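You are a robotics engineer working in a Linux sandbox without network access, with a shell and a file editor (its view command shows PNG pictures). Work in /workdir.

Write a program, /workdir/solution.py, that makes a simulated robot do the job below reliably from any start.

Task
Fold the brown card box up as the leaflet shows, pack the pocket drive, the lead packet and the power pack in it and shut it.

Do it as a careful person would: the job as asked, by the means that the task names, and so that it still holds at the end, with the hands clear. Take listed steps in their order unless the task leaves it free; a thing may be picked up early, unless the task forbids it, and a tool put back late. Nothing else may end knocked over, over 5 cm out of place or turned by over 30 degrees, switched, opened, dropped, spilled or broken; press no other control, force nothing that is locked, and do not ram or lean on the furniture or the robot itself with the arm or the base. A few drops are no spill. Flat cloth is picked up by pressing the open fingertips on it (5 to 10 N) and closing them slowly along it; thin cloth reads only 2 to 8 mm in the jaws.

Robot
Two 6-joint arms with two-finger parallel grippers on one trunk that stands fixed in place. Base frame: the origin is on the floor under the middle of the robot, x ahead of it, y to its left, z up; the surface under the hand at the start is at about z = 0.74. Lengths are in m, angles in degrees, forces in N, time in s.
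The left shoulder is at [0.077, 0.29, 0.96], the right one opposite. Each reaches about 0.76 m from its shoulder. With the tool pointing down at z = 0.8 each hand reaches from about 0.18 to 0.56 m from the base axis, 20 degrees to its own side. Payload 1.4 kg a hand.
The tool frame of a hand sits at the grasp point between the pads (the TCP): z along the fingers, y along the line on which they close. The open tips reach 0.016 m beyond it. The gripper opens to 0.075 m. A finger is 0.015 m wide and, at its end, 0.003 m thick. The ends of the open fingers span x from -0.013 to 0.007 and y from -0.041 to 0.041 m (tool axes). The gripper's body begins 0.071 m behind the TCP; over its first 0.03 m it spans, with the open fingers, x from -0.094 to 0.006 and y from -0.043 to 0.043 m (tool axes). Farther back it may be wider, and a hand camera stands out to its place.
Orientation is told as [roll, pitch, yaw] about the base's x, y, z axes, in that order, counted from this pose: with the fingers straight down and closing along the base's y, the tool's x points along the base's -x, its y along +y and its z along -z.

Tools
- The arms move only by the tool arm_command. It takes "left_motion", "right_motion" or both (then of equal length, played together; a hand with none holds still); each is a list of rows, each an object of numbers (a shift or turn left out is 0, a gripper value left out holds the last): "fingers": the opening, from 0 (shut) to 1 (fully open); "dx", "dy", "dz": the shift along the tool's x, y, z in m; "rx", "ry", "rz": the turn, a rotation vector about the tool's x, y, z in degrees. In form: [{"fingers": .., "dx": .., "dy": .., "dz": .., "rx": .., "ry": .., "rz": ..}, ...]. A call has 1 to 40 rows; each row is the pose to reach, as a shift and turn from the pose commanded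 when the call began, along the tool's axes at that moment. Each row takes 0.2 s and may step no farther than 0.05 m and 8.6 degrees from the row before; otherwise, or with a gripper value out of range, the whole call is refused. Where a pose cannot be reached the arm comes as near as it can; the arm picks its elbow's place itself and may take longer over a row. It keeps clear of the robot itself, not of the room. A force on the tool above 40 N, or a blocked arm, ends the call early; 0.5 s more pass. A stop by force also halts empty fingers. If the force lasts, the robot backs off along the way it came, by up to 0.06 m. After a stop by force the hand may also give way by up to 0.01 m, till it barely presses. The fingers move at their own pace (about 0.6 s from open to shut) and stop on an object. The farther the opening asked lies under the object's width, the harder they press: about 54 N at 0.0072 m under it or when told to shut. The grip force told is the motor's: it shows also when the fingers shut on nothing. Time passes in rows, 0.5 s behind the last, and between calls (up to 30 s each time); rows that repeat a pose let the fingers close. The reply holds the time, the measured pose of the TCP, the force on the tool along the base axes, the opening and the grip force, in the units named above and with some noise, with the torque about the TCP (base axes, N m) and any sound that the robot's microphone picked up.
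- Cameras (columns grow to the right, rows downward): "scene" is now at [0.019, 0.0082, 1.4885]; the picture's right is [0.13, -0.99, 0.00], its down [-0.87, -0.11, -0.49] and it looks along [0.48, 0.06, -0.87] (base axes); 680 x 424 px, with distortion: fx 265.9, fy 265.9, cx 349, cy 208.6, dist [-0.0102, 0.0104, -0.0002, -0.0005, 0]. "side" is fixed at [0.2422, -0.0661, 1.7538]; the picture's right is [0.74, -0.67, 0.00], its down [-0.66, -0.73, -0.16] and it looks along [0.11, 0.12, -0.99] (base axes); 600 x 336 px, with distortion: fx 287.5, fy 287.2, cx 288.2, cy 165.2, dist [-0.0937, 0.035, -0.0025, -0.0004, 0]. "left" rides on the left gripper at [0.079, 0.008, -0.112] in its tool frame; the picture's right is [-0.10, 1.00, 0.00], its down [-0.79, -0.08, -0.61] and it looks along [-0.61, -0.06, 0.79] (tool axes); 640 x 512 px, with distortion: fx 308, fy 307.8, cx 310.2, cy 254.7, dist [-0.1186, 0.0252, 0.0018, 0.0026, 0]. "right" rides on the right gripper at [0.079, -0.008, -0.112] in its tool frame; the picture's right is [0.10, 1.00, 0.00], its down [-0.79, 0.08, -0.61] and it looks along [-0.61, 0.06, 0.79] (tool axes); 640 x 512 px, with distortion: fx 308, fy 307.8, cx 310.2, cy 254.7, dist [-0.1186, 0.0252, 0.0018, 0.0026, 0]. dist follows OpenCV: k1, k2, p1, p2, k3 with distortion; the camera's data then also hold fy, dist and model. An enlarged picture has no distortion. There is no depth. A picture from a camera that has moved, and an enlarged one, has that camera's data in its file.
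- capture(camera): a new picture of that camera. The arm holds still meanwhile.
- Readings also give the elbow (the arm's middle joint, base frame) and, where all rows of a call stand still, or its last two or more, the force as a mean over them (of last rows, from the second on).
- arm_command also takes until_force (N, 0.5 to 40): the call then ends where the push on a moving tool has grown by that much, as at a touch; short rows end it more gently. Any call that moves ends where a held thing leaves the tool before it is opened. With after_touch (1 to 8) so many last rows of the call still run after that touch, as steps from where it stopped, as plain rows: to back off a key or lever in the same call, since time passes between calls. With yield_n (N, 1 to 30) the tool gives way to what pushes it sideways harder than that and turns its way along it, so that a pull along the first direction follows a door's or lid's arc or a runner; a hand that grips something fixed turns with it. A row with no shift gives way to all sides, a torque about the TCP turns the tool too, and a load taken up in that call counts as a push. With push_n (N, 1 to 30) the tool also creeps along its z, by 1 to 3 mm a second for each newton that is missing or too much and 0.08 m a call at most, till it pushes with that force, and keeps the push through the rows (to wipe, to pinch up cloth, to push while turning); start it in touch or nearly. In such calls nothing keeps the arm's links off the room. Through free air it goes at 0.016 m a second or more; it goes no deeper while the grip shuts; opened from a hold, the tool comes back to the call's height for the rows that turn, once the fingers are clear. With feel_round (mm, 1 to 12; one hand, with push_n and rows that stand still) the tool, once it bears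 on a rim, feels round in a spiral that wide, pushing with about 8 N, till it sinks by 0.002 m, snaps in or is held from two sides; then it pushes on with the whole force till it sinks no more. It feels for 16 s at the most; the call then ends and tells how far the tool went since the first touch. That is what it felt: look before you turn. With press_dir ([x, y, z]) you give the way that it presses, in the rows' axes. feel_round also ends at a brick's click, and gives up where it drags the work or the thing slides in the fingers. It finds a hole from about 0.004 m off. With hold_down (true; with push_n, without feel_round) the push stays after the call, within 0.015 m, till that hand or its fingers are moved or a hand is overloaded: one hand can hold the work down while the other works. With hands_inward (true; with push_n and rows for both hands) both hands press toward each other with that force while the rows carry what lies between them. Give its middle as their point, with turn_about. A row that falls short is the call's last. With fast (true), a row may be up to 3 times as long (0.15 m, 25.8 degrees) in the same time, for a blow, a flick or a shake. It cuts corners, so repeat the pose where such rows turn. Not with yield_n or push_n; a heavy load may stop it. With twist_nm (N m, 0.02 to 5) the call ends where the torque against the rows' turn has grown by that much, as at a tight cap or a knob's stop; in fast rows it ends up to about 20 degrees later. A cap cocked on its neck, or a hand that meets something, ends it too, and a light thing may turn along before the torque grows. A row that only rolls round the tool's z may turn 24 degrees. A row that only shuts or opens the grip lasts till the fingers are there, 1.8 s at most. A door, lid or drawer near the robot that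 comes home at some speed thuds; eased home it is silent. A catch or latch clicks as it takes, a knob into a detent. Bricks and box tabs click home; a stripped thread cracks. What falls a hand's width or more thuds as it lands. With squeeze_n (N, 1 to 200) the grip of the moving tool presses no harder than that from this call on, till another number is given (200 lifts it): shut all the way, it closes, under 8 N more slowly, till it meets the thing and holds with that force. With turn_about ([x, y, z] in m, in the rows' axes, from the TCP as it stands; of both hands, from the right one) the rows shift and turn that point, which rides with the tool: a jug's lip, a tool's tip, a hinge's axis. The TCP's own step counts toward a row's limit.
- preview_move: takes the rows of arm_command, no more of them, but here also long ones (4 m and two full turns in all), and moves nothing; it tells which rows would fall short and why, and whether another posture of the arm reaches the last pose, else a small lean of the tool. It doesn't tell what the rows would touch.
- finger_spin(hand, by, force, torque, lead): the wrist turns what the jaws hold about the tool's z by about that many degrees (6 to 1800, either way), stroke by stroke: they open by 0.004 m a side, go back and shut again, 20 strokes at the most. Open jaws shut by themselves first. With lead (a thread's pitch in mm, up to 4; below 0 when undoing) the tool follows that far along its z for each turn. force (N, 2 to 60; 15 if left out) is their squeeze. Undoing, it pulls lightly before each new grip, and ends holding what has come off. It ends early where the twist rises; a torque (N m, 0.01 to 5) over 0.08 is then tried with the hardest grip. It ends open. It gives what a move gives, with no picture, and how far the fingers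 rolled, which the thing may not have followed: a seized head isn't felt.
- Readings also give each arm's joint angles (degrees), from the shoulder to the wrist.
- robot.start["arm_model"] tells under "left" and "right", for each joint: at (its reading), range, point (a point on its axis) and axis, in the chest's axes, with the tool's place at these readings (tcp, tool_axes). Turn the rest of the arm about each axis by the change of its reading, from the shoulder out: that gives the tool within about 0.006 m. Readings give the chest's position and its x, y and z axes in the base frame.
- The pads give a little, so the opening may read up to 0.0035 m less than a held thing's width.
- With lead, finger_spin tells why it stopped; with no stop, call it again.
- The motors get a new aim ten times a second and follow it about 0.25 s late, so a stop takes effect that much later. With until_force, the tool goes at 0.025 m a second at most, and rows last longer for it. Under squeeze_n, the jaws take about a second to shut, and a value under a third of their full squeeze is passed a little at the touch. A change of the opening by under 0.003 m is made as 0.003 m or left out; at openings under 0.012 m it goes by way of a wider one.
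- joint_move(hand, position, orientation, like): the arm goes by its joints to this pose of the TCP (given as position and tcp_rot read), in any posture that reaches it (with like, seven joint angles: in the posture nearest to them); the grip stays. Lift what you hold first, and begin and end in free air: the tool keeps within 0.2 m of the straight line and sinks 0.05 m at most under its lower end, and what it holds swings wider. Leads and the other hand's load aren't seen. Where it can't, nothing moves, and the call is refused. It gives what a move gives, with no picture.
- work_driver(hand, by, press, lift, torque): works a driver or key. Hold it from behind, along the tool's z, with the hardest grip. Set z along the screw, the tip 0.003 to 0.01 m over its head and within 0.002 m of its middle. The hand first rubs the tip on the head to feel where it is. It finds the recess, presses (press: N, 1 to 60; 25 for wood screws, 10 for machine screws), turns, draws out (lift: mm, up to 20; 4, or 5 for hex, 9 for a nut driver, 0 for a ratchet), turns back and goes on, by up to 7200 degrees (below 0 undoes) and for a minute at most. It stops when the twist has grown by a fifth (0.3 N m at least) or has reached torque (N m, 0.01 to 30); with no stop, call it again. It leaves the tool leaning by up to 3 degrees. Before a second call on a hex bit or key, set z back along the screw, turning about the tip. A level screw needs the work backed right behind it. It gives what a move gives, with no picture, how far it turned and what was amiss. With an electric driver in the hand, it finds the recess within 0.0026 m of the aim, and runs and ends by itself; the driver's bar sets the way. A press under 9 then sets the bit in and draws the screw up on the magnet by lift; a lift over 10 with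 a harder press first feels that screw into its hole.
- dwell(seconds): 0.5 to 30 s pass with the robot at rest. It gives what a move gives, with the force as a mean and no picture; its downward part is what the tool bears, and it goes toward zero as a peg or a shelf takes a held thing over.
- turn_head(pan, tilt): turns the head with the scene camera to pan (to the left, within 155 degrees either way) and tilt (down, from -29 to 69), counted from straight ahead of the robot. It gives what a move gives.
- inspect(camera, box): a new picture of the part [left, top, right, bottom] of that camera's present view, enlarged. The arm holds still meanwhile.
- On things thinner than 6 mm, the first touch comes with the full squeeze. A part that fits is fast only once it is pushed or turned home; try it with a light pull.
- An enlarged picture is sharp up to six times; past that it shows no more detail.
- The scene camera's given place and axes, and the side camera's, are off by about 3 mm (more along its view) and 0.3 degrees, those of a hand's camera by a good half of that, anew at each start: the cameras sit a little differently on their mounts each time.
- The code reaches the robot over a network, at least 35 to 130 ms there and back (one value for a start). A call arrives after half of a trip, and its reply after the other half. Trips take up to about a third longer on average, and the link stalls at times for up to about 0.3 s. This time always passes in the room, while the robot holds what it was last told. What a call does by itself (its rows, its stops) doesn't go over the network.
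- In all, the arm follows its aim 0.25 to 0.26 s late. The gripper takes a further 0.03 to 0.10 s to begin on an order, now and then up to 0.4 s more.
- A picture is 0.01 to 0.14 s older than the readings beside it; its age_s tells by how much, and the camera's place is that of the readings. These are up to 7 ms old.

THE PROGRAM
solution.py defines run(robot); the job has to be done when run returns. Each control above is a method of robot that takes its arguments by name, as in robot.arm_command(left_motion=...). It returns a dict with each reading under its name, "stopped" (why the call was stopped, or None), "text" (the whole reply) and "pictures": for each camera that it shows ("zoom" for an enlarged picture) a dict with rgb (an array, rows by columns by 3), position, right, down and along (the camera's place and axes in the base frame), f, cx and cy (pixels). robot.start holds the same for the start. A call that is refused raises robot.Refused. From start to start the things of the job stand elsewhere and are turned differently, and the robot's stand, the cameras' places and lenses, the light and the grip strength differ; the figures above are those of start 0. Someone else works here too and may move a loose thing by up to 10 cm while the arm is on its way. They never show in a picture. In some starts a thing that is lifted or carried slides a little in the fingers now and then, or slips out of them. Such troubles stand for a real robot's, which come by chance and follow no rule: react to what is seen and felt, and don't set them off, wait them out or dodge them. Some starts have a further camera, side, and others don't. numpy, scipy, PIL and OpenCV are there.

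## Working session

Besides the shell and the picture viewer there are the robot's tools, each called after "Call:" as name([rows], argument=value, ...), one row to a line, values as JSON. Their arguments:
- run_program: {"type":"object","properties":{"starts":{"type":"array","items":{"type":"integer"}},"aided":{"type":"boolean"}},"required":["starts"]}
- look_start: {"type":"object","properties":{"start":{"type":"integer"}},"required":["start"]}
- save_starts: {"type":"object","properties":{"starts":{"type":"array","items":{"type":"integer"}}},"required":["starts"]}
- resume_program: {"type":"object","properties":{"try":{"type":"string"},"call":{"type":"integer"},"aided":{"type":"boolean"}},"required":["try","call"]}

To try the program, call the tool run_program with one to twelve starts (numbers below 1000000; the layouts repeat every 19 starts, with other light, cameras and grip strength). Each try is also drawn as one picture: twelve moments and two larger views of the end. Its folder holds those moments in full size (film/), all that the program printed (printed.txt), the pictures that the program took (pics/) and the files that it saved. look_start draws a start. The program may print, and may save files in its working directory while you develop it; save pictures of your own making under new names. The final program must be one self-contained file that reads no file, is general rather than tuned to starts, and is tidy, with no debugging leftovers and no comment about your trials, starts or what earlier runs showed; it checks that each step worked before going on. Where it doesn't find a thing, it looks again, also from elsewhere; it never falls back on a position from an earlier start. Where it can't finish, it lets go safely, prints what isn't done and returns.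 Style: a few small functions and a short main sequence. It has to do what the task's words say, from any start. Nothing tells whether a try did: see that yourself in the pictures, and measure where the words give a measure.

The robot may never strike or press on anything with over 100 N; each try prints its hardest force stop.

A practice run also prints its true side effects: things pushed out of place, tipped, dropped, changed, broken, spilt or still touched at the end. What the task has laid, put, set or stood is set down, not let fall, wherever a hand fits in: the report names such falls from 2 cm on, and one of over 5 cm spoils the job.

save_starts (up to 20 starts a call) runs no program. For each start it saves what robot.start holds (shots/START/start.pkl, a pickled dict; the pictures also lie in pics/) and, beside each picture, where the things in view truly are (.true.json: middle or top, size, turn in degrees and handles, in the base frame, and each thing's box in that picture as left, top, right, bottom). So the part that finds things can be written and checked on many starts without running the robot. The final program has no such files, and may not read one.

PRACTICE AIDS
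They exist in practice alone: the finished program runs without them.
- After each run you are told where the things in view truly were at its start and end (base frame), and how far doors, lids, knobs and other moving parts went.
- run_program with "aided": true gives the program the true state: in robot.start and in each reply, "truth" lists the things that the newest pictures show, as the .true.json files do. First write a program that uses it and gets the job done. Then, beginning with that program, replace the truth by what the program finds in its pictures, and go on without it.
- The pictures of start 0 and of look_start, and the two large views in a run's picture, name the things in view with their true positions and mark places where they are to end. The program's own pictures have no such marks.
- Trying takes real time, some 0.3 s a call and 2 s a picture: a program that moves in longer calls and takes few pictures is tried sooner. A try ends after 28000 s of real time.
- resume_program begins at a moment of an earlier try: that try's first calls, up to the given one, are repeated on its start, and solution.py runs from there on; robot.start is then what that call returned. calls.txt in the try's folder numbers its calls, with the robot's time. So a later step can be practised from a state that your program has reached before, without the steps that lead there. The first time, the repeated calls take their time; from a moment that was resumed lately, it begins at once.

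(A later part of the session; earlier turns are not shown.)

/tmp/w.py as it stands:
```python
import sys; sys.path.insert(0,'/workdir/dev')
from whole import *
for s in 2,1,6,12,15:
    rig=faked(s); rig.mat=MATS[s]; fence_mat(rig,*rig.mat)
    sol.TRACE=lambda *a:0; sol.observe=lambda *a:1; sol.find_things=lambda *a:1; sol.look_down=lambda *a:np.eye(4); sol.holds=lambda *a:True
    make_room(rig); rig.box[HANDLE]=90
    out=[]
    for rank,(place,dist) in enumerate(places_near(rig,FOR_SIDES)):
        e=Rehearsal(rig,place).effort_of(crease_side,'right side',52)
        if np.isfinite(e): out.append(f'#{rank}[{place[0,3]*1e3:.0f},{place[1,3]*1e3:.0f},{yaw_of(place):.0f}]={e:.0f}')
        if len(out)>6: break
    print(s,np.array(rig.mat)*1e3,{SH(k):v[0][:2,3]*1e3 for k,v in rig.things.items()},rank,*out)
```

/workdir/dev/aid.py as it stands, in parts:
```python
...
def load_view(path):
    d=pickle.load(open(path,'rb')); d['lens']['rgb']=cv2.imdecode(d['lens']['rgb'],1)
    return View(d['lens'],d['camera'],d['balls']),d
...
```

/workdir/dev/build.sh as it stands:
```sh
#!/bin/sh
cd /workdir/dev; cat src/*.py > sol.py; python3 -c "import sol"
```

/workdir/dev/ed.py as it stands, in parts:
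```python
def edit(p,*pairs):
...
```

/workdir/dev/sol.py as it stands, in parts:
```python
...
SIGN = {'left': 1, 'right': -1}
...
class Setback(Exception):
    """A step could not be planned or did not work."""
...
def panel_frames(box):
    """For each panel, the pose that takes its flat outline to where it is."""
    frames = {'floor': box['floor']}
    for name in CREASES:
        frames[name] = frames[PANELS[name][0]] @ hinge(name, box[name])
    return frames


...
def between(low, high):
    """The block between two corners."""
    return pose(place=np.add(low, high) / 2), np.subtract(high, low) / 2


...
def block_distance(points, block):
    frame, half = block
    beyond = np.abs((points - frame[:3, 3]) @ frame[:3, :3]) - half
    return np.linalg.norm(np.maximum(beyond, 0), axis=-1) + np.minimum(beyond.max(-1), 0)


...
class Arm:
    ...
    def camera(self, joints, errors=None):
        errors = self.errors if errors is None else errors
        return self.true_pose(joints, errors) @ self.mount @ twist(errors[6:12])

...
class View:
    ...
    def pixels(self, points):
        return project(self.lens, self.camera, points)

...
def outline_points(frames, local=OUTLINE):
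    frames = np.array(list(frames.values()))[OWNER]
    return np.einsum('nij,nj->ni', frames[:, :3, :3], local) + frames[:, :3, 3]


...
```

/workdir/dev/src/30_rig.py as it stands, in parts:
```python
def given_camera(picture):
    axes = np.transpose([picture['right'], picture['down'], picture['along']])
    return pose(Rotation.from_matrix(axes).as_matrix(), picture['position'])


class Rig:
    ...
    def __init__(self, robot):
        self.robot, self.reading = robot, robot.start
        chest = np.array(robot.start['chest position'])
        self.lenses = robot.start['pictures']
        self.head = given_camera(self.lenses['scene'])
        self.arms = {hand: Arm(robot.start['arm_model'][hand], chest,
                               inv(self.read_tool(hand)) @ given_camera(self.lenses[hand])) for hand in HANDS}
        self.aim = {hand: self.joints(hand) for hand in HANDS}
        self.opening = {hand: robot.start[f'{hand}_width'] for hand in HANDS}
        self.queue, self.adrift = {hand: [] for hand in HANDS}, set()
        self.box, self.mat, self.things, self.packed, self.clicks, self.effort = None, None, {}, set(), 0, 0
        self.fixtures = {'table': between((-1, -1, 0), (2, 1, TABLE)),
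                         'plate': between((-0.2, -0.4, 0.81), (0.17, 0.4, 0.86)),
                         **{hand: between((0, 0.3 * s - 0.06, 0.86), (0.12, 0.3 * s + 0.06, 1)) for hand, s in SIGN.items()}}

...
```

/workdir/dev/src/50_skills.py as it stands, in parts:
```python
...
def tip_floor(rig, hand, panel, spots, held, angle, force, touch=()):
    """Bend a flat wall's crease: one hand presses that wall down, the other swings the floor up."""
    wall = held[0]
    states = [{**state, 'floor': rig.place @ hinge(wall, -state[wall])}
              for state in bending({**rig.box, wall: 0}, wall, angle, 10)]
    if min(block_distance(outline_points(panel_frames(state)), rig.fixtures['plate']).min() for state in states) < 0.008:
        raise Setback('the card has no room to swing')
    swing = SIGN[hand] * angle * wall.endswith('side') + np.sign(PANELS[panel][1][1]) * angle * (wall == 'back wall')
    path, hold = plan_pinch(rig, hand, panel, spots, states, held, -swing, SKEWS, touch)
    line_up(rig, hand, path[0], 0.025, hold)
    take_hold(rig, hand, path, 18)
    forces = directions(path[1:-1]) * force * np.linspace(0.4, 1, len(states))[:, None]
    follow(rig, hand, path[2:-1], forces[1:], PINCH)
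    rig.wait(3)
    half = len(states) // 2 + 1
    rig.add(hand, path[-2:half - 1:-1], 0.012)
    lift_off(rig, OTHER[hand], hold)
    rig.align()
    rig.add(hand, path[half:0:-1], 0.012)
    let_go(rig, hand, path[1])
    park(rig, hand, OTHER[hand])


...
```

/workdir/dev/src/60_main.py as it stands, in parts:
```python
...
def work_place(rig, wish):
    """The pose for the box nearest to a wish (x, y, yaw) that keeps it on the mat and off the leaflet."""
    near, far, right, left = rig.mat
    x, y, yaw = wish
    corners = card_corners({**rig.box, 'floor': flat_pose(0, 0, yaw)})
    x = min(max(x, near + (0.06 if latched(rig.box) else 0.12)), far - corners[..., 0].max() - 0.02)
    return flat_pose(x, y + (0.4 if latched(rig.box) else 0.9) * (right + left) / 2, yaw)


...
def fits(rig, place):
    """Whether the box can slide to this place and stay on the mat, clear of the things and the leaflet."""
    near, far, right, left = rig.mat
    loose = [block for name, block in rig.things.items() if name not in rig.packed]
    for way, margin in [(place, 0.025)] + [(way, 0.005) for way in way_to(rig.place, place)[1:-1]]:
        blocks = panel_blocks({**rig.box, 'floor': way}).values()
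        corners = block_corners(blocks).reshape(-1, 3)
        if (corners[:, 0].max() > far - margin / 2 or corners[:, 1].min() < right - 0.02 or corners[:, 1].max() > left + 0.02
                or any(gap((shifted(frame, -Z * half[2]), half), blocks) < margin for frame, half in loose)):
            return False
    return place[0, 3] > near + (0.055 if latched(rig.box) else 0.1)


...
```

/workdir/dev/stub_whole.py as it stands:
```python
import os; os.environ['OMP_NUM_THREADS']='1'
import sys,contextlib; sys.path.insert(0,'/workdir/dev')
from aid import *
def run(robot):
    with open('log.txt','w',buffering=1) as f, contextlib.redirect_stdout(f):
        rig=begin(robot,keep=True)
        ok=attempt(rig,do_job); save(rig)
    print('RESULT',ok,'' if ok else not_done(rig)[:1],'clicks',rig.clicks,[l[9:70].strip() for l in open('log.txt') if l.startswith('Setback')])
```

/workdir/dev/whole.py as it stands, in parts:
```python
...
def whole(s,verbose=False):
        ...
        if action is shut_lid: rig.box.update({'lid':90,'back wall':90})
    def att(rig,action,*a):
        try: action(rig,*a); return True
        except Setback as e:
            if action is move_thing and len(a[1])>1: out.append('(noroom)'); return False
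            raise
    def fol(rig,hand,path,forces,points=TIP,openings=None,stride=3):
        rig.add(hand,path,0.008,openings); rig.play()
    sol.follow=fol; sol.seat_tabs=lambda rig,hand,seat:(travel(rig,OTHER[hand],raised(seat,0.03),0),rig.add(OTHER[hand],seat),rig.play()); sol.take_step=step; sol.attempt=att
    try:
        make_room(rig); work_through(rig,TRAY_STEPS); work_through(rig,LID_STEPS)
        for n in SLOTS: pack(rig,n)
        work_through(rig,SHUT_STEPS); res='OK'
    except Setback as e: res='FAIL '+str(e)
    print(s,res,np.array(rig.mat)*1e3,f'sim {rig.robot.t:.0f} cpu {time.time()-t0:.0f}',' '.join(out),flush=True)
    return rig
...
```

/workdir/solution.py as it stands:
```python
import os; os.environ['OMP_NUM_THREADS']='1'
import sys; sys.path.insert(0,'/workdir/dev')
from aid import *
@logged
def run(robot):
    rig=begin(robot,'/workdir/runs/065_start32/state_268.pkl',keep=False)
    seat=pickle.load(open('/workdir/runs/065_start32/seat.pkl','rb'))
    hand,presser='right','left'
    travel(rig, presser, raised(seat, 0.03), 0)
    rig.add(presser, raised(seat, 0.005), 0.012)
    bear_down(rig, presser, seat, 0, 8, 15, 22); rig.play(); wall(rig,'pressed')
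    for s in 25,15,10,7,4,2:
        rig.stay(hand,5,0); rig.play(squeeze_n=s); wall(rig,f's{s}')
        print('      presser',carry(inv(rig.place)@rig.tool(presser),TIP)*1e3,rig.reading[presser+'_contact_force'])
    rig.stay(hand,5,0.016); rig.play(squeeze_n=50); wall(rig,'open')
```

```bash
cd /workdir; cat > /tmp/e.py <<'E'
import sys; sys.path.insert(0,'dev'); from ed import edit
edit('50_skills.py',(("    if min(block_distance(outline_points(","    swing = SIGN[hand] * angle * wall"),"""    rim = np.concatenate([outline_points(panel_frames(state)) for state in states])
    rig.effort = 4000 * (PLATE[1][0] + 0.005 - rim[rim[:, 2] > PLATE[0][2], 0].min(initial=1))
    if rig.effort > 100:
        raise Setback('the card has no room to swing')
"""))
edit('30_rig.py',("between((-0.2, -0.4, 0.81), (0.17, 0.4, 0.86))","between(*PLATE)"),("def given_camera(","PLATE = (-0.2, -0.4, 0.81), (0.17, 0.4, 0.86)  # two corners of the plate that the robot's arms stand on\n\n\ndef given_camera("))
E
python /tmp/e.py; sh dev/build.sh; tail -5 dev/src/20_arm.py; python /tmp/w.py
```

```text
        hand = hand_balls(opening)
        centres = carry(tools, hand[:, :3])
        return slack, np.concatenate([np.concatenate([centres, 0 * centres[..., :1] + hand[:, 3:]], -1), links], -2)


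2 [ 139.3  636.  -297.   199. ] {'pd': array([ 550.9, -294. ]), 'lp': array([ 430.9, -294. ]), 'pp': array([306., 197.])} 20 #1[321,-44,4]=97 #3[321,-74,4]=97 #4[321,-44,-9]=91 #6[321,-14,4]=97 #11[321,-74,-9]=91 #13[321,-14,-9]=91 #20[321,-104,4]=97
1 [ 137.7  640.  -246.   252. ] {'pd': array([ 434.9, -243. ]), 'lp': array([ 554.9, -243. ]), 'pp': array([290., 249.])} 13 #0[320,42,-11]=98 #1[325,3,4]=81 #3[325,-27,4]=81 #4[325,3,-9]=75 #6[325,33,4]=81 #11[325,-27,-9]=75 #13[325,33,-9]=75
6 [ 124.7  651.  -195.   305. ] {'pd': array([ 445.9, -192. ]), 'lp': array([ 565.9, -192. ]), 'pp': array([290.9, 302. ])} 12 #1[336,50,4]=37 #3[336,20,4]=37 #4[336,50,-9]=31 #5[336,50,17]=66 #6[336,80,4]=37 #11[336,20,-9]=32 #12[336,20,17]=66
12 [ 140.8  645.  -199.   297. ] {'pd': array([ 439.9, -196. ]), 'lp': array([ 559.9, -196. ]), 'pp': array([294.9, 294. ])} 11 #0[329,49,18]=96 #1[330,44,4]=61 #3[330,14,4]=61 #4[330,44,-9]=55 #5[330,44,17]=90 #6[330,74,4]=61 #11[330,14,-9]=55
15 [ 138.8  639.  -136.   346. ] {'pd': array([ 433.9, -133. ]), 'lp': array([ 553.9, -133. ]), 'pp': array([290., 343.])} 38 #1[324,95,4]=85 #3[324,65,4]=85 #4[324,95,-9]=79 #6[324,125,4]=85 #12[324,125,-9]=79 #19[324,155,4]=85 #38[324,95,43]=74
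```

```bash
cd /workdir; cat > /tmp/w.py <<'E'
import sys,glob; sys.path.insert(0,'/workdir/dev')
from aid import *
out=[]
for f in sorted(glob.glob('runs/064_start21/view_00*.pkl')):
    v,d=load_view(f)
    if d['name']=='scene': continue
    p=v.pixels(np.array([(0.168,y,0.85) for y in np.linspace(-.3,.3,31)])); h,w=v.lens['rgb'].shape[:2]
    n=((p>0)&(p<(w,h))).all(1).sum()
    if n>6: out.append((v.camera[0,3]-0.168)/(v.camera[2,3]-0.85)); out[-1]=(out[-1],f)
out.sort(reverse=True); print(out[:4]); ims=[]
for _,f in out[:3]:
    v,d=load_view(f); im=np.clip(v.lens['rgb'][:,:,::-1]*2.0,0,255).astype(np.uint8)
    for z,c in ((0.85,(0,0,255)),(0.83,(0,255,0)),(0.81,(255,0,0))):
        for q in v.pixels(np.array([(0.168,y,z) for y in np.linspace(-.3,.3,31)])): cv2.circle(im,tuple(q.astype(int).tolist()),2,c,-1)
    ims.append(im)
cv2.imwrite('/tmp/a.png',np.hstack(ims))
E
python /tmp/w.py
```

```text
[(np.float64(2.092779376275022), 'runs/064_start21/view_0010.pkl'), (np.float64(1.9833295865267522), 'runs/064_start21/view_0012.pkl'), (np.float64(1.7298229121155708), 'runs/064_start21/view_0028.pkl'), (np.float64(1.2543949096455018), 'runs/064_start21/view_0018.pkl')]
```

View /tmp/a.png

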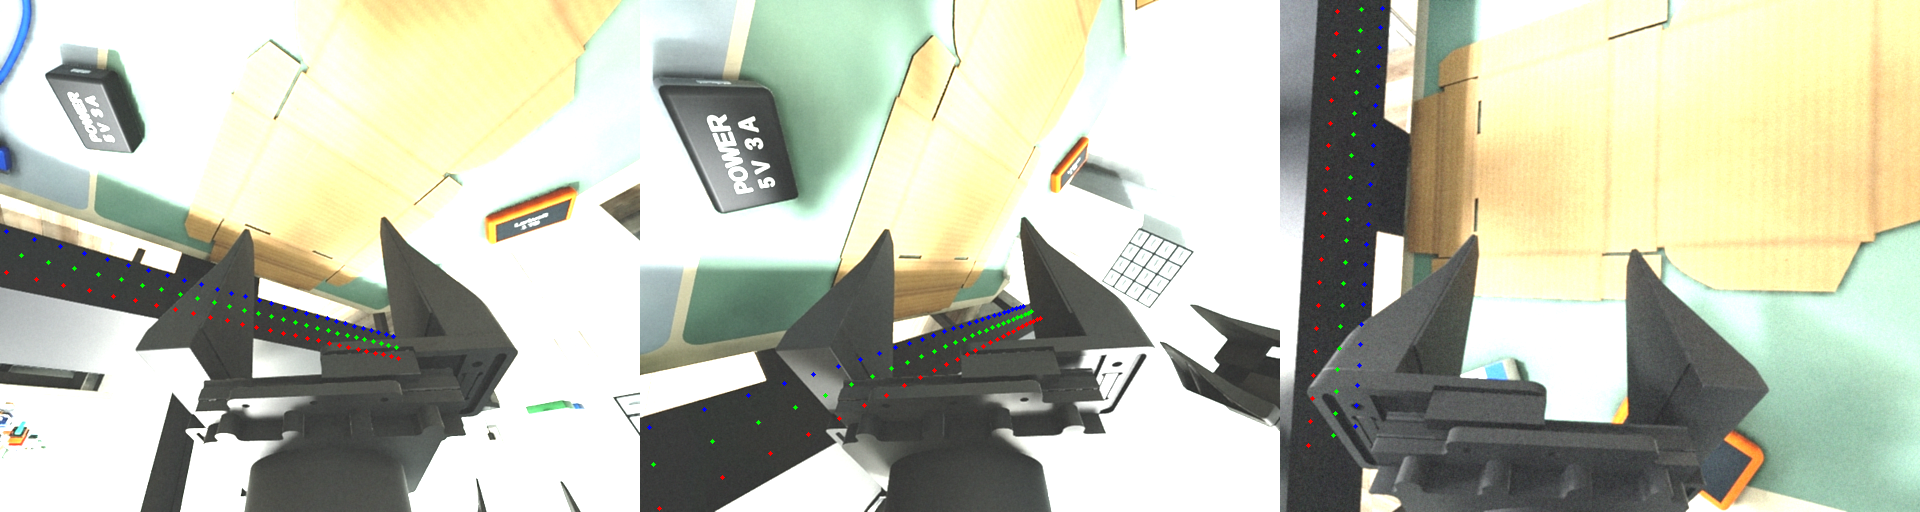

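```bash
cd /workdir; cat > /tmp/e.py <<'E'
import sys; sys.path.insert(0,'dev'); from ed import edit
edit('60_main.py',("far - corners[..., 0].max() - 0.02)","far - corners[..., 0].max() - 0.013)"),("far - margin / 2 or","far - margin / 3 or"))
E
python /tmp/e.py; sh dev/build.sh; sed -i 's/sol.seat_tabs=lambda/sol.seat_tabs=lambda/' dev/whole.py; (OMP_NUM_THREADS=1 python dev/whole.py 2,15 & OMP_NUM_THREADS=1 python dev/whole.py 9,1; wait) 2>&1 | cut -c1-600
```

```text
9 OK [ 156.   643.9 -345.   151. ] sim 623 cpu 82 r:lp=13 l:pp=7 r:pd=3 l:lbe=0 l:lbe=31 l:lbe=39 r:rs=41 r:rbe=24 >[336,-87,4]#2 l:lbe=1 r:rfe=41 l:lbe=36 l:lfe=49 >[331,-137,40]#4 r:lbe=1 l:lbe=53 >[381,-137,53]#1 l:lbe=1 r:iw=47 r:fw=20 l:lbe=16 l:fw=69 >[280,-99,20]#1 l:ls=0 r:rs=33 >[280,-99,7]#7 l:ls=0 l:lw=71 r:rw=89 >[300,-129,53]#1 r:rs=0 l:flap=53 >[385,-99,48]#1 r:rs=0 l:lid=19 r:lp=17 r:pd=13 r:pp=41 l:lid=43
2 OK [ 139.3  636.  -297.   199. ] sim 621 cpu 96 r:pd=15 r:lp=10 l:lbe=0 l:lbe=26 >[328,-44,-9]#5 l:lbe=1 l:lbe=32 r:rs=43 r:rbe=24 >[328,-44,4]#2 l:lbe=1 r:rfe=41 l:lbe=39 l:lfe=45 >[323,-124,40]#6 l:lbe=1 l:lbe=60 >[373,-94,53]#3 r:lbe=1 r:iw=55 r:fw=20 l:lbe=16 l:fw=63 >[280,-80,20]#1 l:ls=0 r:rs=34 >[280,-80,7]#7 l:ls=0 l:lw=72 >[280,-50,20]#11 l:ls=0 r:rw=87 >[300,-110,53]#1 r:rs=0 l:flap=53 >[385,-50,48]#1 r:ls=0 l:lid=20 r:lp=13 r:pd=17 l:pp=26 l:lid=43
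1 OK [ 137.7  640.  -246.   252. ] sim 605 cpu 95 r:lp=18 l:pp=10 r:pd=3 l:lbe=0 l:lbe=32 >[332,3,4]#2 l:lbe=1 l:lbe=26 r:rs=40 r:rbe=26 r:rfe=43 l:lbe=39 l:lfe=49 >[327,-17,27]#7 l:lbe=1 l:lbe=63 >[377,-17,53]#1 l:lbe=1 r:iw=39 r:fw=20 l:lbe=16 l:fw=63 >[280,-59,20]#1 l:ls=0 r:rs=38 l:lw=78 r:rw=99 >[300,-89,53]#1 r:rs=0 l:flap=53 >[385,-29,48]#1 r:ls=1 l:lid=20 r:lp=17 r:pd=13 l:pp=27 l:lid=42
rss 202.804
15 OK [ 138.8  639.  -136.   346. ] sim 622 cpu 108 l:pp=19 r:lp=21 r:pd=3 l:lbe=0 l:lbe=26 >[331,95,4]#2 l:lbe=1 l:lbe=30 r:rs=40 r:rbe=36 r:rfe=44 l:lbe=40 l:lfe=49 >[326,45,40]#10 l:lbe=1 l:lbe=78 >[376,75,53]#1 l:lbe=1 r:iw=44 r:fw=0 l:lbe=34 l:fw=36 >[280,-18,33]#1 l:rs=0 r:rs=38 l:lw=82 >[255,12,33]#16 l:rs=0 r:rw=107 >[275,-18,53]#4 l:rs=0 l:flap=58 >[385,42,48]#1 r:rs=10 l:lid=19 r:lp=21 r:pd=13 l:pp=23 l:lid=35
rss 205.892
```

```bash
cd /workdir; cp dev/stub_whole.py solution.py
```

```text
(no output)
```

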